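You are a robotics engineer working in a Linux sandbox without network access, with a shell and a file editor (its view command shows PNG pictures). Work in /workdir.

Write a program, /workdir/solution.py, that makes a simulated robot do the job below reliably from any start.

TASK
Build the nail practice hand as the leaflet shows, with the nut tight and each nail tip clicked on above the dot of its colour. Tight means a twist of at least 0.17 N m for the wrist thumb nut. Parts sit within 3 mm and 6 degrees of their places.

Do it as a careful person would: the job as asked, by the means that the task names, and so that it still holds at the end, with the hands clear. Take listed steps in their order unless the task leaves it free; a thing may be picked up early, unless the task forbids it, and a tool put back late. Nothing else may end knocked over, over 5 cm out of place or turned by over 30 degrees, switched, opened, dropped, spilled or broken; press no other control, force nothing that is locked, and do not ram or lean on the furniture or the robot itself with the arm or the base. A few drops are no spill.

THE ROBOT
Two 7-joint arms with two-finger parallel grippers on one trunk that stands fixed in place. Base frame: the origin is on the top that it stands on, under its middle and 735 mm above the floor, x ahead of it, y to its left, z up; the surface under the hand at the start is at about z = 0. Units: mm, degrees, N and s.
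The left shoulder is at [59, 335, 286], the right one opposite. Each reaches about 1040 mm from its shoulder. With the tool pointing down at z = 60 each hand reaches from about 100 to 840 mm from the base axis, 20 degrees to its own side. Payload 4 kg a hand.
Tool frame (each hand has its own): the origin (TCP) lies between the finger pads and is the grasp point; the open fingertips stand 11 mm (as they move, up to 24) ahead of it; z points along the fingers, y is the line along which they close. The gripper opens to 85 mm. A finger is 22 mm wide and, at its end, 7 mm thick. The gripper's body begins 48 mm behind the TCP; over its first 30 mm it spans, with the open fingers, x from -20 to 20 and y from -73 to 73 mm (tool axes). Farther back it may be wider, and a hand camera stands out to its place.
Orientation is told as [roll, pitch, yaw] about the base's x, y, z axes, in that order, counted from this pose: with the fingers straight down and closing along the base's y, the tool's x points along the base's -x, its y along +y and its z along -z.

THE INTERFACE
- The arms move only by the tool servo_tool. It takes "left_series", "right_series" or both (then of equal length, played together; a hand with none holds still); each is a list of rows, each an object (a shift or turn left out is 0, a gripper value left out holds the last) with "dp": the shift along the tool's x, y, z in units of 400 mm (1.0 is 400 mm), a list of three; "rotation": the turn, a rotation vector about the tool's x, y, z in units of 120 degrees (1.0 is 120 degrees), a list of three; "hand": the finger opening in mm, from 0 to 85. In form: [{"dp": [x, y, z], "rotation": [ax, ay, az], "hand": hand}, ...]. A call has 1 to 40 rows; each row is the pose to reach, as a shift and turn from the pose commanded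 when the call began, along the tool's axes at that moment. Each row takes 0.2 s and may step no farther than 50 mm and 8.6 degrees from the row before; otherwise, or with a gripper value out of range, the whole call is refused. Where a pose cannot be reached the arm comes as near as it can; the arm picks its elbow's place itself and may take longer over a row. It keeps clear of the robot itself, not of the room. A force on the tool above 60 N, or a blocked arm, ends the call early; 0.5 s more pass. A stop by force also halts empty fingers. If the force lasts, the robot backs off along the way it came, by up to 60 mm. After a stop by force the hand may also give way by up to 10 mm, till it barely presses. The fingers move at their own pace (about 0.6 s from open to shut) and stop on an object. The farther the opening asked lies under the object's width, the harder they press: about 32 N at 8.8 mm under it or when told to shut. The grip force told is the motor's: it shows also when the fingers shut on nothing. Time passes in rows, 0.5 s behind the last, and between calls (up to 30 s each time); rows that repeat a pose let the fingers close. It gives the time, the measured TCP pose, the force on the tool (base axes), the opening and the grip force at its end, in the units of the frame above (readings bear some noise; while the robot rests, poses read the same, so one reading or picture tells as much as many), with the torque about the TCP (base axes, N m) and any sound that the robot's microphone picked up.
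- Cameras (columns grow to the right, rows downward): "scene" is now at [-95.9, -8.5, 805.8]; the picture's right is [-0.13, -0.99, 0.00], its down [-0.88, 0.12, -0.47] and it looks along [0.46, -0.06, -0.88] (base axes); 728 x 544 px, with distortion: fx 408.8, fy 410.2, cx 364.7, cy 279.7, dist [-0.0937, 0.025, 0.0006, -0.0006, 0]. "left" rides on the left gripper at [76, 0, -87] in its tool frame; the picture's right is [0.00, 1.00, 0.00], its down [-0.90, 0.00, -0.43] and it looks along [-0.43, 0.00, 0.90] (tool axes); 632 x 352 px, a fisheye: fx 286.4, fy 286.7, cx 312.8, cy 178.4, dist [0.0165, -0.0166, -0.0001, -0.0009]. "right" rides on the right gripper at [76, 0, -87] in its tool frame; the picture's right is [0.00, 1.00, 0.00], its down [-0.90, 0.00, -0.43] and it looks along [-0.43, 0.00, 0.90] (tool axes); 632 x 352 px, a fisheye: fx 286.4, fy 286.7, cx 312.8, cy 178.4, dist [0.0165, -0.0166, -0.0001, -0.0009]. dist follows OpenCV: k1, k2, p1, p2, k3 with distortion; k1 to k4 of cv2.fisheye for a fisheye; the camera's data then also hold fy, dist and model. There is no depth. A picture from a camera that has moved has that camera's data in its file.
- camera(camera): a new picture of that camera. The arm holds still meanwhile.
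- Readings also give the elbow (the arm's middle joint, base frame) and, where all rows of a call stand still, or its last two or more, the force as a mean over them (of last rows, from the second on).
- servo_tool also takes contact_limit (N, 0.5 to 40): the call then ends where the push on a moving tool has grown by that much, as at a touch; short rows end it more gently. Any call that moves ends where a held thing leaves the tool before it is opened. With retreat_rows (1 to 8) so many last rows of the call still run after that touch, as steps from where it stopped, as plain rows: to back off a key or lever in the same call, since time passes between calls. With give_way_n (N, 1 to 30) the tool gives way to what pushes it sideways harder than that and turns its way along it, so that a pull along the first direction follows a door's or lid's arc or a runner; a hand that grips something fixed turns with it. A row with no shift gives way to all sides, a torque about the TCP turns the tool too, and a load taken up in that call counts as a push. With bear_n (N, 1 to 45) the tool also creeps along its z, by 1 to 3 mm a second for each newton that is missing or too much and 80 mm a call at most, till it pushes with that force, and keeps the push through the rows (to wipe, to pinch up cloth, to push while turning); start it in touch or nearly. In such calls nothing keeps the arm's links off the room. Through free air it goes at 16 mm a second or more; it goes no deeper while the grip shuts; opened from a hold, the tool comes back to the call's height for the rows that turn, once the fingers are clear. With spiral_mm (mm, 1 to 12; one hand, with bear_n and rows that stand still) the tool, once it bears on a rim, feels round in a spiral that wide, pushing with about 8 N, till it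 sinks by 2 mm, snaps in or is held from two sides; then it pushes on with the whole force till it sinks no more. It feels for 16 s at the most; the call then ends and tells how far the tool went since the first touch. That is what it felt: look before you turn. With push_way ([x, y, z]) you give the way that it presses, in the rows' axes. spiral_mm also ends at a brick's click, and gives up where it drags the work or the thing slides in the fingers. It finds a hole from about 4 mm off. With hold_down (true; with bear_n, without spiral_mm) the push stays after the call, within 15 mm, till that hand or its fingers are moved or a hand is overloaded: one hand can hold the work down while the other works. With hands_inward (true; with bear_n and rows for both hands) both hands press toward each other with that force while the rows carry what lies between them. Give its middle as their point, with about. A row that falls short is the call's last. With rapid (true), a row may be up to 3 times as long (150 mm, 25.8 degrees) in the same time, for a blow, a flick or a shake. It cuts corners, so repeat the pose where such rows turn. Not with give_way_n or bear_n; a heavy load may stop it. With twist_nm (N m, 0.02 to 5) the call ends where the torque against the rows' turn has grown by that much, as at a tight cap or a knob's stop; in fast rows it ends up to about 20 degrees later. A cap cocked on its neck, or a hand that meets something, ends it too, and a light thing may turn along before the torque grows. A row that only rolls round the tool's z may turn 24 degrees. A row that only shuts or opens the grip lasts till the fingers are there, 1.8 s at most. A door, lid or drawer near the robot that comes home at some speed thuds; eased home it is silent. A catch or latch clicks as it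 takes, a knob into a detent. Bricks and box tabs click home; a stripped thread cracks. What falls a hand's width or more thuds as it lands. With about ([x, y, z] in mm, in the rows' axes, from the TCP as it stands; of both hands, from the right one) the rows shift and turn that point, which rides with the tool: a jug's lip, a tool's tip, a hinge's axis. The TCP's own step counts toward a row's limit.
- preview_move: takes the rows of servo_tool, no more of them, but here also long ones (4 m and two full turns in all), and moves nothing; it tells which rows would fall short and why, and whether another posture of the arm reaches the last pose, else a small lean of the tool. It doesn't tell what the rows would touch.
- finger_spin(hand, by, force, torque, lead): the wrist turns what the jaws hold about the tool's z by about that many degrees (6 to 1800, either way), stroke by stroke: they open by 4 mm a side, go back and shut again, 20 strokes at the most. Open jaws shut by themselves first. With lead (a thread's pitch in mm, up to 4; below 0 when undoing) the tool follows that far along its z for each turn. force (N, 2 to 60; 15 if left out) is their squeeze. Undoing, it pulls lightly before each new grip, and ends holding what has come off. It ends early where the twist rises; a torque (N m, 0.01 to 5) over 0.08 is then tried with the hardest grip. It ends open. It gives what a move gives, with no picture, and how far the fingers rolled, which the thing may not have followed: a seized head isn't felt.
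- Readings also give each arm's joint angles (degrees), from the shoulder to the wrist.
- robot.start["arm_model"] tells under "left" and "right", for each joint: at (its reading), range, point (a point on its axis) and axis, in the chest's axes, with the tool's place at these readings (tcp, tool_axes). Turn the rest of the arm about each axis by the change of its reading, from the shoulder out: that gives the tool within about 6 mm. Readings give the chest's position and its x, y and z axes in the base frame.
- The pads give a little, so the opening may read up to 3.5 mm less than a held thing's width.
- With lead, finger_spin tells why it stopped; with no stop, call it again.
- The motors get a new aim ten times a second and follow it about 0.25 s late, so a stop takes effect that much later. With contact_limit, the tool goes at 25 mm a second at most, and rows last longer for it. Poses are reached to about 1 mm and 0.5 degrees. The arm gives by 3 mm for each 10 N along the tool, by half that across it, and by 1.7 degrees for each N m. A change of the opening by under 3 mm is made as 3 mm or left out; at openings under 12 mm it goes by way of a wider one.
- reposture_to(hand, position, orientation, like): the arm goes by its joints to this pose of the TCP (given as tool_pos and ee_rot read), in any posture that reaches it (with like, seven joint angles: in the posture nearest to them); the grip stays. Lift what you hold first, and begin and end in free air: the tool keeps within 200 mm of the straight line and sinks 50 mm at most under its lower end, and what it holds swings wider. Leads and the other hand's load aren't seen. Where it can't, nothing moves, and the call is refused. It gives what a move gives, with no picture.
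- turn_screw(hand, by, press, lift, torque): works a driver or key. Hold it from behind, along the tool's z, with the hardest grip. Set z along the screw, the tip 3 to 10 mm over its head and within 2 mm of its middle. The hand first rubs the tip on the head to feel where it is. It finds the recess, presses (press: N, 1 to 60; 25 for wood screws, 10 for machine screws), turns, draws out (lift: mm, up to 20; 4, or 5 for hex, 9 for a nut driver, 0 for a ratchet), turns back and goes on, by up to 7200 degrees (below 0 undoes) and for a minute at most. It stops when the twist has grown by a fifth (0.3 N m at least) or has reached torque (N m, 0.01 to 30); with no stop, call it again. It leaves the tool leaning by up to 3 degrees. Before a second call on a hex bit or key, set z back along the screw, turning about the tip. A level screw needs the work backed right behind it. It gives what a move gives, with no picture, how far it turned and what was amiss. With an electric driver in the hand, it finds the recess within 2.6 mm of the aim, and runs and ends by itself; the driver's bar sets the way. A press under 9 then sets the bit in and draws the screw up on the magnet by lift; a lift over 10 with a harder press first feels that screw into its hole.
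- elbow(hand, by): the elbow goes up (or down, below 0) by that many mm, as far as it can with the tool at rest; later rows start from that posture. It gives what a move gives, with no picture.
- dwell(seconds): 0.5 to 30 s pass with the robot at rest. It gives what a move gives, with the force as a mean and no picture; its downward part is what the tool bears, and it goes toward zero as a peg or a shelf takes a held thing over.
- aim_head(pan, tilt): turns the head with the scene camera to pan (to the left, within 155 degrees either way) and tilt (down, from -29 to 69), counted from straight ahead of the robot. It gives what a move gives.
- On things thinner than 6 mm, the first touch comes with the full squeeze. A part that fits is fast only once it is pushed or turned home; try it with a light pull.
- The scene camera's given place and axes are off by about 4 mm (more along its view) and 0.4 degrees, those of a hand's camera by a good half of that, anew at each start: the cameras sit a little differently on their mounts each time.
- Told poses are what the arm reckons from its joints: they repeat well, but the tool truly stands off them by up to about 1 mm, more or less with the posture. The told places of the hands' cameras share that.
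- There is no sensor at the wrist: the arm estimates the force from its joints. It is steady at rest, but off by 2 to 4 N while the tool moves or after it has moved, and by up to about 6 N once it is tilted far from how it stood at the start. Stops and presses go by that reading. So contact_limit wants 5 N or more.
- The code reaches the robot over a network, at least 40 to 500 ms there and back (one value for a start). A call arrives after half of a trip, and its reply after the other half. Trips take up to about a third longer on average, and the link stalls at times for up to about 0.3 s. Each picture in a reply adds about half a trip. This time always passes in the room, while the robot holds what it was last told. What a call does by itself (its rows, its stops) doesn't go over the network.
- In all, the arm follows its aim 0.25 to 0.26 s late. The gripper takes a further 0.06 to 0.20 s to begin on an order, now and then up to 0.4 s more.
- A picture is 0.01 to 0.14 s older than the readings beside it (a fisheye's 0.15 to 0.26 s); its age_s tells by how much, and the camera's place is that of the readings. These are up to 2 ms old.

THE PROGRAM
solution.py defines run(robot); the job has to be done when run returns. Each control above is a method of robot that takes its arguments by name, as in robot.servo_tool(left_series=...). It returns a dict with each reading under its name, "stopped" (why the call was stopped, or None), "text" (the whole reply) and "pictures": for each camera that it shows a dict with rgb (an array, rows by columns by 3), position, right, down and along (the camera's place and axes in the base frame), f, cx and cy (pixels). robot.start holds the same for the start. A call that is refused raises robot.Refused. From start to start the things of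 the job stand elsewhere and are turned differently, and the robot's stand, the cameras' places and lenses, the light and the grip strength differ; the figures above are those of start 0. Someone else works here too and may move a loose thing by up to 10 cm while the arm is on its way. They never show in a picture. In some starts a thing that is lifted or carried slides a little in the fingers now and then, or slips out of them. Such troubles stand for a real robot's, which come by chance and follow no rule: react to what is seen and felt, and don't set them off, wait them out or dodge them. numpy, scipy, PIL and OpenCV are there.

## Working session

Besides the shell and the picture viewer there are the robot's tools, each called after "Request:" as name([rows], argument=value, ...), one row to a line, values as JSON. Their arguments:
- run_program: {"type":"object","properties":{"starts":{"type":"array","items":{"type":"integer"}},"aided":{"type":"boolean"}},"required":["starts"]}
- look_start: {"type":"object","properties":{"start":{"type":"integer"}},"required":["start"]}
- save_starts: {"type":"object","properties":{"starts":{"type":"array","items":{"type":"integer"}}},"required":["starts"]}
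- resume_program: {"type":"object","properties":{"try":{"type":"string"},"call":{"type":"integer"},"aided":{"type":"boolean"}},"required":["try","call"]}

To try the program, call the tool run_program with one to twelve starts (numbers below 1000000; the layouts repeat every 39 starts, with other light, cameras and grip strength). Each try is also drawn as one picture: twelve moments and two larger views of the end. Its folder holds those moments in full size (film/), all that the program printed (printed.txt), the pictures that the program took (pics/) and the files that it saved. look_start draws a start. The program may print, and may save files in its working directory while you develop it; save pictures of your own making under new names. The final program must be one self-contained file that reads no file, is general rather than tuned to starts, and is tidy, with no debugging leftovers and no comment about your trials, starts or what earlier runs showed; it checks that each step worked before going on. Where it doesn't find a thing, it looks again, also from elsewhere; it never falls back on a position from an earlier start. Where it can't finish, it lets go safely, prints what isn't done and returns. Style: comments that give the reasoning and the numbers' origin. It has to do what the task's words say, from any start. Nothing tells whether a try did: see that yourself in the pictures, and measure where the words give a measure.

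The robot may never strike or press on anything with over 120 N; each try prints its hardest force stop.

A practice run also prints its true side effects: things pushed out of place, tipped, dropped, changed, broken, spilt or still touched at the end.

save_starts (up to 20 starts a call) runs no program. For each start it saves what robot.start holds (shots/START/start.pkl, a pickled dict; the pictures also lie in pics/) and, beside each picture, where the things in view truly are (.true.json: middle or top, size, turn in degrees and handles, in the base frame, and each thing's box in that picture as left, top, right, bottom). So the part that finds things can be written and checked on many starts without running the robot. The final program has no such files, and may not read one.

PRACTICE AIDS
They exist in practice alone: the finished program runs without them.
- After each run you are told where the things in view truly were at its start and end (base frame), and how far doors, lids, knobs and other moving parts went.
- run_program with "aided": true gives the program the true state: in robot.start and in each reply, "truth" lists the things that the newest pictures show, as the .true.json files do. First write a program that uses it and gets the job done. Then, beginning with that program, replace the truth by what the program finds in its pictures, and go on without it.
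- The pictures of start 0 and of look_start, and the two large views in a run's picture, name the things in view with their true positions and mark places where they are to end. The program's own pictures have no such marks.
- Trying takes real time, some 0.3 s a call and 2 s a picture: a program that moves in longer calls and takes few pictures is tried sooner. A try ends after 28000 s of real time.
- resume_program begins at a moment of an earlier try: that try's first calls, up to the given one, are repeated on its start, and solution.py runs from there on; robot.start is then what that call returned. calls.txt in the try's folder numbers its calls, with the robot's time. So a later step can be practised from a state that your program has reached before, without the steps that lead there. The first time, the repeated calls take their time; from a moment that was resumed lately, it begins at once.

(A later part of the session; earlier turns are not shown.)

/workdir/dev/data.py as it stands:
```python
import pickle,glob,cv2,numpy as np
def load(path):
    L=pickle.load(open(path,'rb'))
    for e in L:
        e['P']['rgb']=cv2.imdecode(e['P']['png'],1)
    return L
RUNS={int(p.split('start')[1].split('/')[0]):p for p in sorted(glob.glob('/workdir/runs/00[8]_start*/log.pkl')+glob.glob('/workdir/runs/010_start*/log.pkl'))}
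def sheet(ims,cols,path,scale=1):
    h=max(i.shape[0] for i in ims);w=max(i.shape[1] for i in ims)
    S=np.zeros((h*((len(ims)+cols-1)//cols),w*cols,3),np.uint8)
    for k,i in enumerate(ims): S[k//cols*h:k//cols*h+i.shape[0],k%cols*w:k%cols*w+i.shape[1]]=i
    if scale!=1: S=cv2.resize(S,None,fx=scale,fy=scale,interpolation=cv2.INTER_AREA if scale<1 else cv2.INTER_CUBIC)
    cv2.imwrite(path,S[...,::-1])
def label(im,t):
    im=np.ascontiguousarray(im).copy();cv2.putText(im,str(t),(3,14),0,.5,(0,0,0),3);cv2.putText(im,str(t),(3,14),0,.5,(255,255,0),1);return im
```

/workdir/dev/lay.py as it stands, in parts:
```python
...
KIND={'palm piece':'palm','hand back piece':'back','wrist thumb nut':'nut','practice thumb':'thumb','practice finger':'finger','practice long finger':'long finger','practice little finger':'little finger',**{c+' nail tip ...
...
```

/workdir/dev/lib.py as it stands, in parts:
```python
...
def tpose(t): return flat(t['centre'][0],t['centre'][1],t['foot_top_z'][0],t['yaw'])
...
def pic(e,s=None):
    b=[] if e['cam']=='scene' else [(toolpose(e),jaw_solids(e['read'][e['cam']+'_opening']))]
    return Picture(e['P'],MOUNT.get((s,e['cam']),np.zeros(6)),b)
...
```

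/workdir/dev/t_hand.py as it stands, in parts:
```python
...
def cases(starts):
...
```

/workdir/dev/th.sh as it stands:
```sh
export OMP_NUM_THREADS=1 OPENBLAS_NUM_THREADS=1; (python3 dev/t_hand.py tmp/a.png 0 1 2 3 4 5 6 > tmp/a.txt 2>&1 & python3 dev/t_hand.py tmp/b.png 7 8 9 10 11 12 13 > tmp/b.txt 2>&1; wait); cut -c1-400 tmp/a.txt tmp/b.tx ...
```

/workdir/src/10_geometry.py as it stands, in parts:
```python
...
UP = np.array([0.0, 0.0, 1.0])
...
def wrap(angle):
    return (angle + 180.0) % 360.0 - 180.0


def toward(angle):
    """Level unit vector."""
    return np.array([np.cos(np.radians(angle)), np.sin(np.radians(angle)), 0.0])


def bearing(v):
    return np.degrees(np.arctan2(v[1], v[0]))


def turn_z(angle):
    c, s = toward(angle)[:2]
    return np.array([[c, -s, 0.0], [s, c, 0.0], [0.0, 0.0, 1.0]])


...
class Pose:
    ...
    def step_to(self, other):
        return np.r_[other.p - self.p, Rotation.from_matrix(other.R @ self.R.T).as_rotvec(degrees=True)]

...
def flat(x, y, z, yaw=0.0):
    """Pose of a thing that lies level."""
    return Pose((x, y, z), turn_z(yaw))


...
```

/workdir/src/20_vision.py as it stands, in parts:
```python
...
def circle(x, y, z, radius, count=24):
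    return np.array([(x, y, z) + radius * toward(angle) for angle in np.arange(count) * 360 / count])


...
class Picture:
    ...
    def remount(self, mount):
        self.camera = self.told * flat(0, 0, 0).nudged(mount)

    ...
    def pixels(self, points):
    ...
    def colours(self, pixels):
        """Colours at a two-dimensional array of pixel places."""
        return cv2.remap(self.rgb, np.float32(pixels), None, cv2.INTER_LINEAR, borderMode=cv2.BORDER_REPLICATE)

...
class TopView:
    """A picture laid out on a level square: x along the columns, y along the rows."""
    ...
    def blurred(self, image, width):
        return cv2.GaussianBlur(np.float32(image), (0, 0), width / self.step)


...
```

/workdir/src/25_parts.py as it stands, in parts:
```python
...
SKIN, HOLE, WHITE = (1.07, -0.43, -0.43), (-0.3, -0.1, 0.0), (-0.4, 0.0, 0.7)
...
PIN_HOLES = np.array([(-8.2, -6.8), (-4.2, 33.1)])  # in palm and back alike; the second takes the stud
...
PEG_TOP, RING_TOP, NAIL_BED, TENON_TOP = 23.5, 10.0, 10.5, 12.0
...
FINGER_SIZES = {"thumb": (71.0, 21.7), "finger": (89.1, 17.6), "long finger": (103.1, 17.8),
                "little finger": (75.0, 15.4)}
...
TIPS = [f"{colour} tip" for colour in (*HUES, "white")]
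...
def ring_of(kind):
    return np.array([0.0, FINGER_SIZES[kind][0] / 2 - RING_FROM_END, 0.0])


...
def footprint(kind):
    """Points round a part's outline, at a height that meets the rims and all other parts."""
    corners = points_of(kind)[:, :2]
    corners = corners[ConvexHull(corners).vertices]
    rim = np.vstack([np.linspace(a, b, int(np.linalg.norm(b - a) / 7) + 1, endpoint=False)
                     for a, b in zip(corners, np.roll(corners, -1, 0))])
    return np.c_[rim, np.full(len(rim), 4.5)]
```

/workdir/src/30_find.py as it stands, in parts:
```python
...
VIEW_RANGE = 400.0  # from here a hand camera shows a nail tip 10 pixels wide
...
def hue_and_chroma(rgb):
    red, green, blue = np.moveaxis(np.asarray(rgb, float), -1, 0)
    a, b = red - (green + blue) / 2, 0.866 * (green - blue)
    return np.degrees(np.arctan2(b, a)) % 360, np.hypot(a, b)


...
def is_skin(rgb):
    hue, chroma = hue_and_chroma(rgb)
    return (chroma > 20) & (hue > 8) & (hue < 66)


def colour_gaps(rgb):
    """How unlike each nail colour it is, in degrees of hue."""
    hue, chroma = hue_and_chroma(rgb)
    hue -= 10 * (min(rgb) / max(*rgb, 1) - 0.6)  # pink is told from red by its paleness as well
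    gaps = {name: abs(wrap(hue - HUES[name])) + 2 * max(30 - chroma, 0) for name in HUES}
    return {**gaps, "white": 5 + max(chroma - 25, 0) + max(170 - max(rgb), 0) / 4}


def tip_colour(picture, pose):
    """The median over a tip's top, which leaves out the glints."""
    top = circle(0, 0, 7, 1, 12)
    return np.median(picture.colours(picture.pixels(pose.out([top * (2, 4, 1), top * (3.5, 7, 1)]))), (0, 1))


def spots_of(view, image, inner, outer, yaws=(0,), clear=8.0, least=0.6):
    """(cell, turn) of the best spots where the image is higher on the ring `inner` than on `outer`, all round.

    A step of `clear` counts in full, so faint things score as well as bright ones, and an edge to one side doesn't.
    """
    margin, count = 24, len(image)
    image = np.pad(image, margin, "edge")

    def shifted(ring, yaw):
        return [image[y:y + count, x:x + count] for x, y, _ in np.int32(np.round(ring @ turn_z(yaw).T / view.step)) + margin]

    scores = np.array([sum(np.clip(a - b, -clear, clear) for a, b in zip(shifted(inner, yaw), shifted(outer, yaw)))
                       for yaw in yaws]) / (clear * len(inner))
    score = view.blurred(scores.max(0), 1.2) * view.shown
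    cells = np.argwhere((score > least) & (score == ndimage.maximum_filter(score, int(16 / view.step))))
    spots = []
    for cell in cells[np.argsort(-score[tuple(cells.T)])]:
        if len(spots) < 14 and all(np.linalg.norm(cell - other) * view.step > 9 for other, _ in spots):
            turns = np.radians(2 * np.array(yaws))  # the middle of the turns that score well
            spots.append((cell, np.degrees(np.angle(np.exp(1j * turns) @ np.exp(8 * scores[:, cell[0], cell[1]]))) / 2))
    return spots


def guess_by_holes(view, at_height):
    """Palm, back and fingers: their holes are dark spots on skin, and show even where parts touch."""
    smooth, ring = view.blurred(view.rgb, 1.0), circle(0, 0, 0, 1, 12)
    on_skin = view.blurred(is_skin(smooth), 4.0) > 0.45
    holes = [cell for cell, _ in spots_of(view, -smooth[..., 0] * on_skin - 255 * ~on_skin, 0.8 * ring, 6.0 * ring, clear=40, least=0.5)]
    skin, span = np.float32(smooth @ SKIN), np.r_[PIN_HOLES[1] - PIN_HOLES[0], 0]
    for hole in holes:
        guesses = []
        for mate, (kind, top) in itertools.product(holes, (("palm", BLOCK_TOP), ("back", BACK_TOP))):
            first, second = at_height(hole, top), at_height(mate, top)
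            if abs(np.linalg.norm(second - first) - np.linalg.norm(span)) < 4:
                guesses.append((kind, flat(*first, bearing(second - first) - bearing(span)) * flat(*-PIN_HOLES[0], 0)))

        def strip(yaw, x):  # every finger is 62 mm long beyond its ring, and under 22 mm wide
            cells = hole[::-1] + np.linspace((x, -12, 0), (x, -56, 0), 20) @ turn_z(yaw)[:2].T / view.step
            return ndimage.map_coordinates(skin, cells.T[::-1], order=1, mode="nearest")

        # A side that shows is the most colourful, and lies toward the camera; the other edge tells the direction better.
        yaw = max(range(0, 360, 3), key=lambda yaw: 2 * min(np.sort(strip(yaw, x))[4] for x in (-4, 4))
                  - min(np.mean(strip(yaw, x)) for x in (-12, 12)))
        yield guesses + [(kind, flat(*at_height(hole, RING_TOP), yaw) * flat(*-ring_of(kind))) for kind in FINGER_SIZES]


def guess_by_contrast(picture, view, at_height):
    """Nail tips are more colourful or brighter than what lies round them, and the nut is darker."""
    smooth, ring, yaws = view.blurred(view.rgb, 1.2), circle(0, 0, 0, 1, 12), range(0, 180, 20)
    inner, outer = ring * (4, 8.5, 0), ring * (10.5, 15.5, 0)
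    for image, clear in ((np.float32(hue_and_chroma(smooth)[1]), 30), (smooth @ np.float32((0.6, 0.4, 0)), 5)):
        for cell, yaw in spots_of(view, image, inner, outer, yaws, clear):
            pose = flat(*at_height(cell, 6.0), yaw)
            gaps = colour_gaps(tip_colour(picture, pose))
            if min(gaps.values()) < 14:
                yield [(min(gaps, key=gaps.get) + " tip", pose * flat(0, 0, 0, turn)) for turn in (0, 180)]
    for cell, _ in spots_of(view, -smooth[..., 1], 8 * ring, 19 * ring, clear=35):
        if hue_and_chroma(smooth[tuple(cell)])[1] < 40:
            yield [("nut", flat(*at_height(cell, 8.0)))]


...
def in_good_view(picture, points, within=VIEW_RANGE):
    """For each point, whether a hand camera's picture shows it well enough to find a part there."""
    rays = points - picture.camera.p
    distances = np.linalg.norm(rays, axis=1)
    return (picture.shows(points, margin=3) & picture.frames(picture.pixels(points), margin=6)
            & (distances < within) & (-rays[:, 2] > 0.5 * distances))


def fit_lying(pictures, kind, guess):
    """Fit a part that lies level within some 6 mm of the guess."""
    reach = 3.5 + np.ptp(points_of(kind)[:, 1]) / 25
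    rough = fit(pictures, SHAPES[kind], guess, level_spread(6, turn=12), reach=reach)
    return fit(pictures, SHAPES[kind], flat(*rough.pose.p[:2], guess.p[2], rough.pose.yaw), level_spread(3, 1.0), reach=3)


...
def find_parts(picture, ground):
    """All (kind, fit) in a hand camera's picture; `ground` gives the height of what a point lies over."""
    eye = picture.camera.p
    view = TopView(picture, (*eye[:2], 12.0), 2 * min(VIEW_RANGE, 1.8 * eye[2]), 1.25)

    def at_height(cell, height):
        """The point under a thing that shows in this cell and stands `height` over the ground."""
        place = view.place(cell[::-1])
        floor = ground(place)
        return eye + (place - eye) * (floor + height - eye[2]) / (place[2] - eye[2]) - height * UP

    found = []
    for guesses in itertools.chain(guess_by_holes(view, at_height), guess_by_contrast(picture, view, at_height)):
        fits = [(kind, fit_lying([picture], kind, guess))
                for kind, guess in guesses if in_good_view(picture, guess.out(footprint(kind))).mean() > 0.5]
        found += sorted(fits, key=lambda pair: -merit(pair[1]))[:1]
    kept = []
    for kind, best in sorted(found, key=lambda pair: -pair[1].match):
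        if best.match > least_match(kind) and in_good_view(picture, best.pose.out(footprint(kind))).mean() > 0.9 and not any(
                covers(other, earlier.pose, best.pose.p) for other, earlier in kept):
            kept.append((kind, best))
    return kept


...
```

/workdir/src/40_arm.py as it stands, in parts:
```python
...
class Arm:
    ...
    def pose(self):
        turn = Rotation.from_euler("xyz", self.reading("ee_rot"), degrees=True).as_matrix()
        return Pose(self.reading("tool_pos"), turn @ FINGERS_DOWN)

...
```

View /workdir/tmp/b.png

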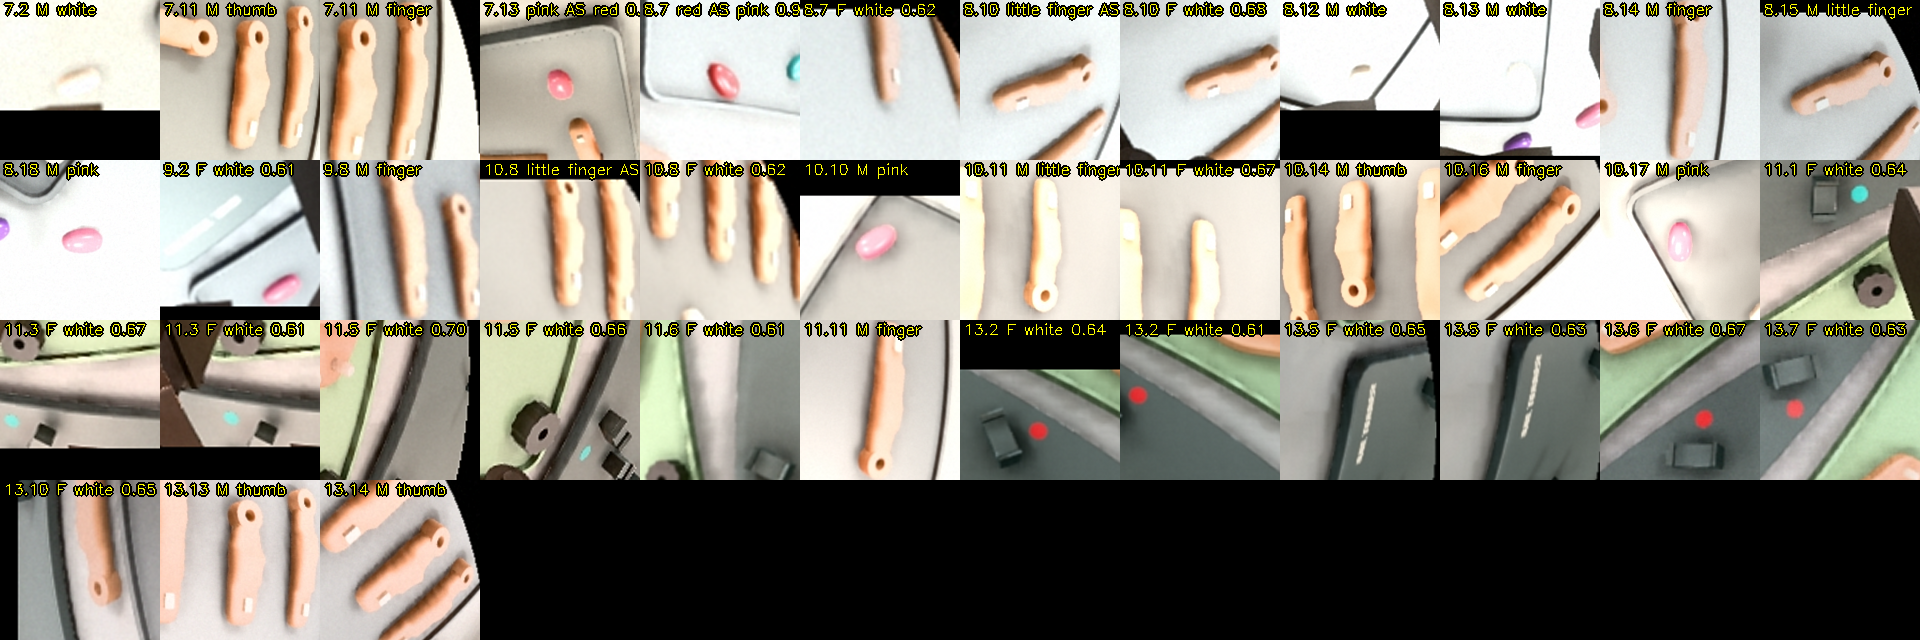

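```bash
cd /workdir && cat > dev/_a.py <<'E'
from t_hand import *
import collections
C=collections.defaultdict(list)
def samples(p,pose):
    top=circle(0,0,6.5,1,16)
    return p.colours(p.pixels(pose.out([top*(6*r,10.5*r,1) for r in(.25,.5,.7,.85)]))).reshape(-1,3)
def ring(p,pose): return np.median(p.colours(p.pixels(pose.out([circle(0,0,0,1,16)*(15,20,1)])))[0],0)
for s,i,e,p,cell,W in cases(range(14)):
    for n,t in W.items():
        T=tpose(t);k=KIND[n]
        if k in TIPS and in_good_view(p,T.out(footprint(k))).all():
            f=fit_lying([p],k,T);C[k].append((samples(p,f.pose),ring(p,f.pose),s,i))
for tag,k,t,cam,read,P,m in pickle.load(open('tmp/tips.pkl','rb')):
    P['rgb']=cv2.imdecode(P['png'],1);p=pic({'cam':cam,'read':read,'P':P});p.remount(m);f=fit_lying([p],k,tpose(t));C[k].append((samples(p,f.pose),ring(p,f.pose),-1,-1))
pickle.dump(dict(C),open('tmp/col.pkl','wb'))
E
python3 dev/_a.py; cat > dev/_b.py <<'E'
from lib import *
C=pickle.load(open('tmp/col.pkl','rb'))
for share in (.5,.25):
 for wb in (0,.5,1):
  out={}
  for k,v in C.items():
    F=[]
    for S,g,s,i in v:
        c=S[np.argsort(-hue_and_chroma(S)[1])[:int(64*share)]].mean(0);c=c/(g/g.mean())**wb;h,ch=hue_and_chroma(c);F.append((wrap(h) if k in('red tip','pink tip') else h,ch,min(c)/max(c)))
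    out[k]=np.array(F)
  r,p=out['red tip'],out['pink tip']
  print(share,wb,[(w,round((r[:,0]-w*(r[:,2]-.5)).min(),1).item(),round((p[:,0]-w*(p[:,2]-.5)).max(),1).item()) for w in(0,10,20,30,50)])
  if wb==0:
    for k in out: print('   ',k,np.percentile(out[k],[0,50,100],axis=0).round(2).T.tolist())
E
python3 dev/_b.py
```

```text
0.5 0 [(0, -2.1, -4.8), (10, -3.6, -5.9), (20, -5.2, -7.0), (30, -6.9, -8.1), (50, -10.1, -10.3)]
    red tip [[-2.09, 0.36, 4.45], [82.68, 143.76, 192.83], [0.18, 0.39, 0.66]]
    white tip [[8.13, 40.28, 189.14], [0.05, 12.6, 33.03], [0.81, 0.94, 1.0]]
    pink tip [[-28.52, -12.9, -4.76], [29.65, 69.11, 99.12], [0.53, 0.69, 0.87]]
    purple tip [[271.46, 280.24, 294.39], [65.15, 91.25, 117.16], [0.43, 0.52, 0.67]]
    teal tip [[169.28, 176.47, 180.49], [82.47, 123.05, 154.05], [0.24, 0.43, 0.66]]
0.5 0.5 [(0, -2.1, -9.1), (10, -3.6, -10.3), (20, -5.2, -11.6), (30, -6.8, -12.9), (50, -10.0, -14.1)]
0.5 1 [(0, -2.7, -10.7), (10, -3.7, -11.4), (20, -5.2, -12.0), (30, -6.7, -12.7), (50, -9.8, -14.0)]
0.25 0 [(0, -2.2, -4.7), (10, -3.6, -5.6), (20, -5.0, -6.5), (30, -6.4, -7.4), (50, -9.2, -9.3)]
    red tip [[-2.2, 0.19, 3.97], [88.78, 150.08, 197.03], [0.17, 0.36, 0.64]]
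    white tip [[9.87, 40.86, 192.96], [0.11, 13.62, 36.46], [0.81, 0.94, 1.0]]
    pink tip [[-27.27, -12.72, -4.67], [32.96, 71.3, 102.04], [0.52, 0.67, 0.85]]
    purple tip [[271.51, 280.42, 293.24], [66.15, 95.7, 118.44], [0.42, 0.51, 0.64]]
    teal tip [[169.73, 176.62, 180.48], [86.53, 129.44, 160.93], [0.2, 0.39, 0.63]]
0.25 0.5 [(0, -2.3, -8.6), (10, -3.6, -9.7), (20, -5.0, -10.8), (30, -6.3, -11.8), (50, -9.0, -12.3)]
0.25 1 [(0, -2.3, -10.5), (10, -3.6, -11.0), (20, -4.9, -11.5), (30, -6.2, -12.1), (50, -8.8, -13.1)]
```

```bash
cd /workdir && python3 - <<'E'
s=open('src/30_find.py').read()
a=s.index("def colour_gaps");b=s.index("def spots_of")
s=s[:a]+'''def colour_gaps(rgb):
    """How unlike each nail colour it is; under 1 is within what that colour can look like."""
    hue, chroma = hue_and_chroma(rgb)
    gaps = {name: max(abs(wrap(hue - middle)) / spread, 27 / (chroma + 1)) for name, (middle, spread) in HUES.items()}
    return {**gaps, "white": max(chroma / 30, 170 / (max(rgb) + 1))}


def tip_colour(picture, pose):
    """The more colourful half of a tip's top, which leaves out the glints; grey ground tells the light's cast."""
    ring = circle(0, 0, 1, 1, 16)
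    top = picture.colours(picture.pixels(pose.out([ring * (6 * r, 10.5 * r, 6.5) for r in (0.25, 0.5, 0.7, 0.85)])))
    ground = np.median(picture.colours(picture.pixels(pose.out([ring * (15, 20, 0)])))[0], 0) + 1
    chroma = hue_and_chroma(top)[1]
    return top[chroma >= np.median(chroma)].mean(0) * (ground.mean() / ground if np.ptp(ground) < 0.17 * ground.mean() else 1)


'''+s[b:]
s=s.replace("if min(gaps.values()) < 14:","if min(gaps.values()) < 1:")
s=s.replace('''    on_skin = view.blurred(is_skin(smooth), 4.0) > 0.45
    holes = [cell for cell, _ in spots_of(view, -smooth[..., 0] * on_skin - 255 * ~on_skin, 0.8 * ring, 6.0 * ring, clear=40, least=0.5)]
''','''    holes = [cell for cell, _ in spots_of(view, -smooth[..., 0], 0.8 * ring, 6.0 * ring, clear=40, least=0.5,
                                          among=is_skin(view.blurred(view.rgb, 2.5)))]
''')
s=s.replace("clear=8.0, least=0.6):","clear=8.0, least=0.6, among=True):").replace("1.2) * view.shown\n","1.2) * (view.shown & among)\n")
s=s.replace('''    for cell, _ in spots_of(view, -smooth[..., 1], 8 * ring, 19 * ring, clear=35):
        if hue_and_chroma(smooth[tuple(cell)])[1] < 40:
            yield [("nut", flat(*at_height(cell, 8.0)))]
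''','''    for cell, _ in spots_of(view, -smooth[..., 1], 8 * ring, 19 * ring, clear=35, among=chroma < 40):
        yield [("nut", flat(*at_height(cell, 8.0)))]
''').replace('''    inner, outer = ring * (4, 8.5, 0), ring * (10.5, 15.5, 0)
    for image, clear in ((np.float32(hue_and_chroma(smooth)[1]), 30),''','''    inner, outer, chroma = ring * (4, 8.5, 0), ring * (10.5, 15.5, 0), np.float32(hue_and_chroma(smooth)[1])
    for image, clear in ((chroma, 30),''')
open('src/30_find.py','w').write(s)
p=open('src/25_parts.py').read()
a=p.index('HUES = ');b=p.index('TIPS = ')
p=p[:a]+'''# Middle and spread of each colour's hue under all sorts of light; white has none.
HUES = {"red": (1.5, 8.0), "pink": (338.5, 15.0), "purple": (280.0, 25.0), "teal": (176.0, 20.0)}
'''+p[b:]
open('src/25_parts.py','w').write(p)
E
cat > dev/_a.py <<'E'
from t_hand import *
for s,i,e,p,cell,W in cases([1,7,10,13]):
  if (s,i) in[(7,11),(13,13),(10,14),(1,16),(10,11),(1,12)]:
    eye=p.camera.p;view=TopView(p,(*eye[:2],12.0),2*min(VIEW_RANGE,1.8*eye[2]),1.25)
    def at_height(cell_,height):
        place=view.place(cell_[::-1]);floor=cell.ground(place);return eye+(place-eye)*(floor+height-eye[2])/(place[2]-eye[2])-height*UP
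    G=list(guess_by_holes(view,at_height))
    for n,t in W.items():
        k=KIND[n];T=tpose(t)
        if k in FINGER_SIZES and in_good_view(p,T.out(footprint(k))).all():
            g=[g for gs in G for kk,g in gs if kk==k and np.linalg.norm(g.out(ring_of(k))-T.out(ring_of(k)))<10]
            print(s,i,k,len(G),[(round(wrap(x.yaw-T.yaw)),round(fit_lying([p],k,x).match,2).item()) for x in g],round(fit_lying([p],k,T).match,2))
E
python3 dev/_a.py
```

```text
1 12 thumb 14 [(0, 0.95)] 0.95
1 12 finger 14 [(0, 0.97)] 0.97
1 12 little finger 14 [(12, 0.92)] 0.92
1 16 thumb 14 [(-12, 0.46)] 0.92
1 16 long finger 14 [(-9, 0.47)] 0.9
7 11 thumb 14 [(-18, 0.45)] 0.93
7 11 finger 14 [(0, 0.95)] 0.95
7 11 finger 14 [(-18, 0.44)] 0.93
7 11 little finger 14 [(0, 0.96)] 0.96
10 11 thumb 14 [(0, 0.85)] 0.85
10 11 finger 14 [(0, 0.93)] 0.93
10 11 little finger 14 [(-30, 0.27)] 0.64
10 14 thumb 14 [(-12, 0.42)] 0.94
10 14 long finger 14 [(-6, 0.94)] 0.94
10 14 finger 14 [(3, 0.93)] 0.93
10 14 little finger 14 [(0, 0.95)] 0.95
13 13 thumb 14 [(-12, 0.44)] 0.93
13 13 finger 14 [(-6, 0.88)] 0.88
13 13 finger 14 [(-9, 0.9)] 0.9
13 13 little finger 14 [(0, 0.97)] 0.97
```

```bash
cd /workdir && python3 - <<'E'
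s=open('src/30_find.py').read()
a=s.index("        def strip(yaw, x):");b=s.index("def guess_by_contrast")
s=s[:a]+'''        poses = [flat(*at_height(hole, RING_TOP), yaw) for yaw in range(0, 360, 3)]
        skin = picture.colours(picture.pixels(np.array([pose.out(strips.reshape(-1, 3)) for pose in poses]))) @ SKIN
        skin = np.percentile(skin.reshape(len(poses), *strips.shape[:2]), 25, axis=2)
        along = poses[np.argmax(skin[:, :4].min(1) - 0.3 * skin[:, 4:].mean(1))]
        yield guesses + [(kind, along * flat(*-ring_of(kind))) for kind in FINGER_SIZES]


'''+s[b:]
s=s.replace('''    skin, span = np.float32(smooth @ SKIN), np.r_[PIN_HOLES[1] - PIN_HOLES[0], 0]
''','''    span = np.r_[PIN_HOLES[1] - PIN_HOLES[0], 0]
    # Counted from its ring, the first four of these lines lie within any finger, and the last two beside it.
    strips = np.array([np.linspace((x, -14, z), (x, -54, z), 16) for x, z in
                       ((-5, 2), (5, 2), (-4, 10), (4, 10), (-17, 6), (17, 6))])
''').replace("def guess_by_holes(view, at_height)","def guess_by_holes(picture, view, at_height)").replace("chain(guess_by_holes(view,","chain(guess_by_holes(picture, view,").replace("        guesses.append((kind, flat(*first, bearing(second - first) - bearing(span)) * flat(*-PIN_HOLES[0], 0)))\n\n","        guesses.append((kind, flat(*first, bearing(second - first) - bearing(span)) * flat(*-PIN_HOLES[0], 0)))\n")
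open('src/30_find.py','w').write(s)
E
bash dev/th.sh
```

```text
ok 365 bad 9 time 3.020415198802948 5.991611957550049
  MISS red tip 2 ['1.7', '1.12']
  FALSE white tip 3 ['0.66', '0.60', '0.60']
  MISS white tip 3 ['6.8', '4.6', '1.18']
  MISS long finger 1 ['4.14']
[('back', 0.83, 8), ('finger', 0.81, 63), ('little finger', 0.9, 41), ('long finger', 0.86, 24), ('nut', 0.74, 20), ('palm', 0.72, 13), ('pink tip', 0.9, 38), ('purple tip', 0.91, 32), ('red tip', 0.96, 29), ('teal tip', 0.84, 26), ('thumb', 0.84, 38), ('white tip', 0.66, 33)]
ok 329 bad 22 time 2.933191863501944 5.991053104400635
  MISS white tip 3 ['8.13', '8.12', '7.2']
  FALSE white tip 15 ['0.68', '0.67', '0.67', '0.67', '0.66', '0.65', '0.65', '0.64', '0.63', '0.63']
  MISS pink tip 3 ['10.8', '10.17', '10.10']
  MISS little finger 1 ['10.11']
[('back', 0.78, 12), ('finger', 0.81, 61), ('little finger', 0.84, 36), ('long finger', 0.88, 19), ('nut', 0.78, 18), ('palm', 0.71, 16), ('pink tip', 0.91, 27), ('purple tip', 0.78, 30), ('red tip', 0.96, 30), ('teal tip', 0.75, 27), ('thumb', 0.85, 29), ('white tip', 0.72, 24)]
```

```bash
cd /workdir && cat > dev/_a.py <<'E'
from t_hand import *
import collections
C=collections.defaultdict(list)
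for s,i,e,p,cell,W in cases(range(14)):
    for n,t in W.items():
        T=tpose(t);k=KIND[n]
        if k in TIPS and in_good_view(p,T.out(footprint(k))).all():
            f=fit_lying([p],k,T);c=tip_colour(p,f.pose);h,ch=hue_and_chroma(c);C[k].append((wrap(h) if k[0] in 'rw' else h,ch,max(c)))
            g=colour_gaps(c)
            if g[k[:-4]]>.9 or (s,i,k[0]) in[(1,7,'r'),(1,12,'r')]: print(s,i,k,c.round(),round(h),round(ch),round(f.match,2))
for k,v in C.items(): print(k,np.percentile(v,[0,5,50,95,100],axis=0).round().T.tolist())
E
python3 dev/_a.py
```

```text
1 7 red tip [237. 135. 136.] 360 102 0.99
1 12 red tip [251. 135. 135.] 360 116 1.0
4 6 white tip [234. 214. 197.] 28 32 0.97
10 8 pink tip [238. 201. 230.] 312 33 0.93
10 10 pink tip [246. 207. 230.] 325 34 0.91
10 17 pink tip [243. 220. 248.] 291 26 0.76
red tip [[-3.0, -2.0, -0.0, 0.0, 1.0], [81.0, 99.0, 137.0, 182.0, 196.0], [179.0, 198.0, 240.0, 257.0, 259.0]]
white tip [[-172.0, -150.0, 25.0, 81.0, 167.0], [0.0, 3.0, 10.0, 26.0, 32.0], [193.0, 221.0, 250.0, 262.0, 271.0]]
pink tip [[291.0, 328.0, 345.0, 348.0, 349.0], [26.0, 36.0, 66.0, 97.0, 106.0], [203.0, 208.0, 244.0, 258.0, 260.0]]
purple tip [[274.0, 276.0, 278.0, 281.0, 289.0], [67.0, 72.0, 93.0, 110.0, 117.0], [136.0, 177.0, 229.0, 253.0, 261.0]]
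teal tip [[176.0, 178.0, 179.0, 180.0, 184.0], [79.0, 91.0, 121.0, 146.0, 152.0], [169.0, 181.0, 225.0, 250.0, 255.0]]
```

```bash
cd /workdir && python3 - <<'E'
s=open('src/30_find.py').read()
s=s.replace('''max(abs(wrap(hue - middle)) / spread, 27 / (chroma + 1))''','''max(abs(wrap(hue - middle)) / spread, 20 / (chroma + 1))''')
s=s.replace('''    return {**gaps, "white": max(chroma / 30, 170 / (max(rgb) + 1))}''','''    cream = np.linalg.norm(chroma * toward(hue) - 12 * toward(35))
    return {**gaps, "white": max(cream / 24, 170 / (max(rgb) + 1))}''')
s=s.replace('''    return top[chroma >= np.median(chroma)].mean(0) * (ground.mean() / ground if np.ptp(ground) < 0.17 * ground.mean() else 1)
''','''    cast = ground / ground.mean() if np.ptp(ground) < 0.17 * ground.mean() else 1.0
    return top[chroma >= np.median(chroma)].mean(0) / cast ** 0.5  # only by half, as an overexposed top has lost it
''')
s=s.replace("len(spots) < 14","len(spots) < 20")
s=s.replace('''    def at_height(cell, height):''','''    view.shown &= np.linalg.norm(view.place(np.indices(view.shown.shape).T) - eye, axis=2) < min(VIEW_RANGE, 2 * eye[2])

    def at_height(cell, height):''').replace("1.25)\n\n    view.shown","1.25)\n    view.shown")
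open('src/30_find.py','w').write(s)
p=open('src/25_parts.py').read()
p=p.replace('{"red": (1.5, 8.0), "pink": (338.5, 15.0), "purple": (280.0, 25.0),','{"red": (1.5, 7.5), "pink": (329.0, 25.0), "purple": (279.0, 25.0),')
open('src/25_parts.py','w').write(p)
E
bash dev/th.sh
```

```text
Still running in the background as job /tmp/bash_jobs.1000/99830ff7bbd6 (pid 5253).
```

```bash
cd /workdir && sleep 60; cat /tmp/bash_jobs.1000/99830ff7bbd6/stdout
```

```text
ok 366 bad 8 time 4.893215767542521 9.937758922576904
  MISS red tip 2 ['1.7', '1.12']
  FALSE white tip 3 ['0.64', '0.60', '0.60']
  MISS white tip 2 ['6.8', '1.18']
  MISS long finger 1 ['4.14']
[('back', 0.83, 8), ('finger', 0.81, 63), ('little finger', 0.9, 41), ('long finger', 0.86, 24), ('nut', 0.74, 20), ('palm', 0.72, 13), ('pink tip', 0.9, 38), ('purple tip', 0.91, 32), ('red tip', 0.96, 29), ('teal tip', 0.84, 26), ('thumb', 0.84, 38), ('white tip', 0.66, 34)]
ok 330 bad 23 time 4.732436674397166 10.54934573173523
  MISS white tip 3 ['8.13', '8.12', '7.2']
  FALSE white tip 17 ['0.68', '0.67', '0.67', '0.66', '0.65', '0.65', '0.64', '0.64', '0.63', '0.63']
  MISS pink tip 2 ['10.17', '10.10']
  MISS little finger 1 ['10.11']
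[('back', 0.78, 12), ('finger', 0.81, 61), ('little finger', 0.84, 36), ('long finger', 0.88, 19), ('nut', 0.78, 18), ('palm', 0.71, 16), ('pink tip', 0.91, 28), ('purple tip', 0.78, 30), ('red tip', 0.96, 30), ('teal tip', 0.75, 27), ('thumb', 0.85, 29), ('white tip', 0.72, 24)]
```

```bash
cd /workdir && cat > dev/_a.py <<'E'
from t_hand import *
Q={(1,7):'red tip',(1,12):'red tip',(10,10):'pink tip',(10,17):'pink tip',(6,8):'white tip',(4,14):'long finger'}
for s,i,e,p,cell,W in cases([1,4,6,10]):
  if (s,i) in Q:
    k=Q[s,i];T=[tpose(t) for n,t in W.items() if KIND[n]==k][0]
    eye=p.camera.p;view=TopView(p,(*eye[:2],12.0),2*min(VIEW_RANGE,1.8*eye[2]),1.25)
    def at_height(cell_,height):
        place=view.place(cell_[::-1]);floor=cell.ground(place);return eye+(place-eye)*(floor+height-eye[2])/(place[2]-eye[2])-height*UP
    G=[g for gs in list(guess_by_holes(p,view,at_height))+list(guess_by_contrast(p,view,at_height)) for g in gs if np.linalg.norm(g[1].p-T.p)<15]
    print(s,i,k,[(kk,T.step_to(g)[[0,1,5]].round().tolist(),round(fit_lying([p],kk,g).match,2).item(),in_good_view(p,fit_lying([p],kk,g).pose.out(footprint(kk))).mean().round(2).item()) for kk,g in G],tip_colour(p,T).round())
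E
python3 dev/_a.py
```

```text
1 7 red tip [('red tip', [1.0, 8.0, -53.0], 0.4, 1.0), ('red tip', [1.0, 8.0, 127.0], 0.42, 1.0)] [238. 137. 137.]
1 12 red tip [('red tip', [8.0, -8.0, -150.0], 0.19, 1.0), ('red tip', [8.0, -8.0, 30.0], 0.22, 1.0)] [251. 135. 136.]
4 14 long finger [('finger', [9.0, -4.0, 3.0], 0.67, 0.88), ('long finger', [2.0, -4.0, 3.0], 0.91, 0.89), ('thumb', [-10.0, -4.0, 171.0], 0.26, 1.0), ('finger', [-1.0, -5.0, 171.0], 0.36, 1.0), ('long finger', [6.0, -6.0, 171.0], 0.44, 0.89), ('little finger', [-8.0, -4.0, 171.0], 0.4, 1.0), ('thumb', [8.0, 0.0, 33.0], 0.21, 1.0), ('finger', [0.0, -5.0, 33.0], 0.22, 1.0), ('long finger', [-6.0, -9.0, 33.0], 0.22, 1.0), ('little finger', [6.0, -1.0, 33.0], 0.22, 1.0), ('back', [-4.0, 10.0, 6.0], 0.16, 0.73), ('thumb', [13.0, 0.0, 147.0], 0.23, 0.87), ('little finger', [15.0, -1.0, 147.0], 0.23, 0.91), ('nut', [3.0, 13.0, 90.0], 0.16, 1.0)] [218. 160. 121.]
6 8 white tip [('white tip', [-0.0, -0.0, -87.0], 0.54, 1.0), ('white tip', [-0.0, -0.0, 93.0], 0.46, 1.0)] [255. 241. 227.]
10 10 pink tip [('pink tip', [4.0, -1.0, -132.0], 0.72, 1.0), ('pink tip', [4.0, -1.0, 48.0], 0.54, 1.0), ('pink tip', [-1.0, -4.0, -73.0], 0.46, 1.0), ('pink tip', [-1.0, -4.0, 107.0], 0.43, 1.0)] [248. 204. 219.]
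10 17 pink tip [('white tip', [-5.0, -9.0, 177.0], 0.44, 1.0), ('white tip', [-5.0, -9.0, -3.0], 0.47, 1.0)] [249. 220. 243.]
```

```bash
cd /workdir && python3 - <<'E'
s=open('src/30_find.py').read()
a=s.index("def spots_of");b=s.index("def guess_by_holes")
s=s[:a]+'''def spots_of(view, image, inner, outer, clear, yaws=(0,), among=True):
    """(cell, turn) of the best spots where the image is higher on the ring `inner` than on `outer`, all round.

    Steps beyond `clear` count little more, so a faint thing scores and a strong edge on one side doesn't.
    """
    margin, count = 24, len(image)
    image = np.pad(image, margin, "edge")

    def shifted(ring, yaw):
        shifts = np.int32(np.round(ring @ turn_z(yaw).T / view.step)) + margin
        return [image[y:y + count, x:x + count] for x, y, _ in shifts]

    def score_at(yaw):
        steps = (a - b for a, b in zip(shifted(inner, yaw), shifted(outer, yaw)))
        return sum(step / (np.abs(step) + clear) for step in steps) / len(inner)

    scores = np.array([view.blurred(score_at(yaw), 1.2) for yaw in yaws])
    score = scores.max(0) * (view.shown & among)
    cells = np.argwhere((score > 0.38) & (score == ndimage.maximum_filter(score, int(20 / view.step))))
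    return [(cell, yaws[scores[:, cell[0], cell[1]].argmax()]) for cell in cells[np.argsort(-score[tuple(cells.T)])[:16]]]


'''+s[b:]
s=s.replace("0.8 * ring, 6.0 * ring, clear=40, least=0.5,","0.8 * ring, 6.0 * ring, 30,")
s=s.replace("((chroma, 30), (smooth @ np.float32((0.6, 0.4, 0)), 5))","((chroma, 20), (smooth @ np.float32((0.6, 0.4, 0)), 4))").replace("inner, outer, yaws, clear)","inner, outer, clear, yaws)").replace("19 * ring, clear=35,","19 * ring, 30,")
s=s.replace("footprint(kind))).mean() > 0.9 and","footprint(kind))).mean() > 0.85 and")
open('src/30_find.py','w').write(s)
E
timeout 570 bash dev/th.sh
```

```text
ok 384 bad 7 time 4.651272257169087 9.310153722763062
  MISS white tip 2 ['1.18', '0.1']
  FALSE white tip 4 ['0.66', '0.64', '0.60', '0.60']
  MISS nut 1 ['3.9']
[('back', 0.73, 9), ('finger', 0.81, 64), ('little finger', 0.9, 43), ('long finger', 0.86, 30), ('nut', 0.73, 19), ('palm', 0.72, 16), ('pink tip', 0.9, 39), ('purple tip', 0.9, 34), ('red tip', 0.83, 32), ('teal tip', 0.84, 26), ('thumb', 0.84, 38), ('white tip', 0.62, 34)]
ok 340 bad 18 time 4.413729499026043 9.698413133621216
  MISS white tip 3 ['8.13', '8.12', '7.2']
  FALSE white tip 12 ['0.74', '0.72', '0.71', '0.70', '0.67', '0.67', '0.66', '0.65', '0.63', '0.62']
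  MISS red tip 1 ['9.8']
  MISS little finger 1 ['10.11']
  MISS nut 1 ['12.2']
[('back', 0.78, 14), ('finger', 0.81, 61), ('little finger', 0.84, 36), ('long finger', 0.85, 23), ('nut', 0.78, 17), ('palm', 0.71, 19), ('pink tip', 0.76, 30), ('purple tip', 0.78, 30), ('red tip', 0.96, 30), ('teal tip', 0.75, 27), ('thumb', 0.85, 29), ('white tip', 0.72, 24)]
```

```bash
cd /workdir && for s in 10 8 3; do echo "--- $s"; sed -n '/^== nut/,/^== red/p' runs/017_start$s/printed.txt | cut -c1-330 | grep -v "in hand" | head -24; done; grep -h snap runs/017*/printed.txt | head -3
```

```text
--- 10
== nut 225
STAGE nut
located nut [149.3 362.1  -0.2] yaw 113.9 tilt 0.0 0.94 1.00 0.35 T[150, 364] z0 yaw 120 tilt 0
  at grip [ 0.2 -0.2  0.5  0.  -0.3 -0.1] [-0.1 -1.   1.2]
  gripped 24.8 34.3 [-0.7 -1.6  0.   0.  -0.   0.3] 0.76
 holds [('left', array([-148.,    0.]))]
located nut [320.5 445.6   4.2] yaw 128.2 tilt 0.0 0.88 1.00 0.46 T[320, 446] z4 yaw 127 tilt 0
  at grip [ 0.1 -0.2 -0.7  0.1 -0.1 -0. ] [-0.3 -0.7  0.8]
  gripped 24.5 34.9 [ 0.2 -0.2  0.  -0.   0.  -0.5] 0.92
  rest [279.5 202.8  -1.6] yaw -90.6 tilt 0.0 0.65 0.43 T[277, 203] z0 yaw -91 tilt 0
 nut in tool [-0.2  1.  26. ]
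  [263] servo_tool stopped in row 3 (left hand): the force on the tool changed by as much as was asked; the commanded pose now lies on the row's line, as far along as the tool got
 nut down 1.4179052142414719 [-0.6  0.1  0.6]
T[360, 219] z61 yaw -91 tilt 1 265
  [265] finger_spin fingers rolled: 430.0 / strokes: 3 / stopped: the grip shut on nothing
[361.8 218.7  87.6] [-0.2 -0.9 -0.6] T[367, 206] z45 yaw -69 tilt 90 T[277, 203] z0 yaw -91 tilt 0
  [267] finger_spin fingers rolled: 180.0 / strokes: 2 / stopped: the grip shut on nothing
[357.6 217.   85.3] [-0.3  0.3  0. ] T[323, 221] z45 yaw 100 tilt 91 T[277, 203] z0 yaw -91 tilt 0
  [269] finger_spin fingers rolled: 16.0 / strokes: 2 / stopped: it turns too hard, or the strokes slip, at about 0.07 N m
[355.9 216.9  86.3] [ 0.3  0.  -1.8] T[324, 221] z45 yaw 100 tilt 91 T[277, 203] z0 yaw -91 tilt 0
  [271] finger_spin fingers rolled: 0.0 / strokes: 0 / stopped: the jaws are shut, and hold nothing
[355.9 216.9  86.3] [ 0.4  0.  -1.9] T[324, 221] z45 yaw 100 tilt 91 T[277, 203] z0 yaw -91 tilt 0
  left nut [-1.4 -1.5 -0.2  0.  -0.   0. ] 0.12 1.00 T[322, 225] z46 yaw 98 tilt 92 wanted [359.3 217.8  50. ] yaw -90.6 tilt 0.0
== red tip 276
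--- 8
== nut 218
 holds [('left', array([27.,  0.]))]
located nut [240.7 563.6  -0. ] yaw -63.7 tilt 0.0 0.92 1.00 0.41 T[240, 564] z0 yaw -63 tilt 0
  at grip [ 0.1 -0.1  0.3  0.   0.1 -0.2] [-0.6  0.1  0. ]
  gripped 24.4 33.5 [ 0.6 -0.4 -0.   0.   0.   0. ] 0.88
  rest [312.7 225.5  -0.6] yaw -89.1 tilt 0.0 0.74 0.45 T[313, 226] z0 yaw -89 tilt 0
 nut in tool [ 0.5  0.5 26.9]
  [238] servo_tool stopped in row 4 (left hand): the force on the tool changed by as much as was asked; the commanded pose now lies on the row's line, as far along as the tool got
 nut down -5.394825276967694 [-0.2 -0.4  0.1]
T[392, 244] z56 yaw -89 tilt 0 240
  [240] finger_spin fingers rolled: 970.0 / strokes: 6
[392.2 243.4  81. ] [-1.6 -0.4  0.8] T[392, 244] z53 yaw 21 tilt 0 T[312, 226] z0 yaw -89 tilt 0
  [242] finger_spin fingers rolled: 890.0 / strokes: 6
[392.2 243.2  80. ] [ 0.6 -1.  -0.3] T[392, 243] z51 yaw -150 tilt 0 T[312, 226] z0 yaw -89 tilt 0
  [244] finger_spin fingers rolled: 295.0 / strokes: 4 / stopped: the twist at the wrist rose to the torque asked for
[391.7 242.7  80.1] [ 0.5  0.6 -0.7] T[392, 243] z50 yaw -91 tilt 0 T[312, 226] z0 yaw -89 tilt 0
  left nut [-0.  -0.2 -0.4  0.  -0.  -0.5] 0.86 1.00 T[392, 243] z50 yaw -91 tilt 0 wanted [392.  242.7  50. ] yaw -89.1 tilt 0.0
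== red tip 249
--- 3
== nut 330
 holds [('left', array([-7.,  0.]))]
located nut [730.8 164.8   0.2] yaw -104.8 tilt 0.0 0.93 1.00 0.37 T[731, 165] z0 yaw -97 tilt 0
  at grip [-0.3  0.6 -0.3  0.  -0.2  0.2] [-1.1  0.  -1.8]
  gripped 24.8 43.6 [-0.1 -0.2 -0.   0.  -0.   0.8] 0.75
  rest [554.5  57.9  -1.1] yaw 4.0 tilt 0.0 0.90 0.44 T[554, 59] z0 yaw 4 tilt 0
 nut in tool [-0.3  0.3 26.2]
  [350] servo_tool stopped in row 3 (left hand): the force on the tool changed by as much as was asked; the commanded pose now lies on the row's line, as far along as the tool got
 nut down -0.09117892833819496 [-2.5 -0.1  1.1]
T[533, 136] z61 yaw 2 tilt 0 352
  [352] finger_spin fingers rolled: 1030.0 / strokes: 6
[532.8 137.3  85.6] [-1.3  0.9  1.4] T[532, 138] z54 yaw 53 tilt 0 T[554, 59] z0 yaw 4 tilt 0
  [354] finger_spin fingers rolled: 910.0 / strokes: 6
[532.  137.2  82.6] [-2.5 -0.3  1. ] T[532, 137] z51 yaw -137 tilt 0 T[554, 59] z0 yaw 4 tilt 0
  [356] finger_spin fingers rolled: 501.0 / strokes: 5 / stopped: the twist at the wrist rose to the torque asked for
[532.1 137.8  81.8] [-2.1  0.   1.8] T[532, 138] z50 yaw 76 tilt 0 T[554, 59] z0 yaw 4 tilt 0
  left nut [-1.   1.2 -0.3 -0.  -0.  -0.1] 0.83 1.00 T[532, 138] z50 yaw 76 tilt 0 wanted [533.1 136.1  50. ] yaw 4.0 tilt 0.0
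== red tip 361
  [322] servo_tool heard: snap
  [416] servo_tool heard: snap
  [501] servo_tool heard: snap
```

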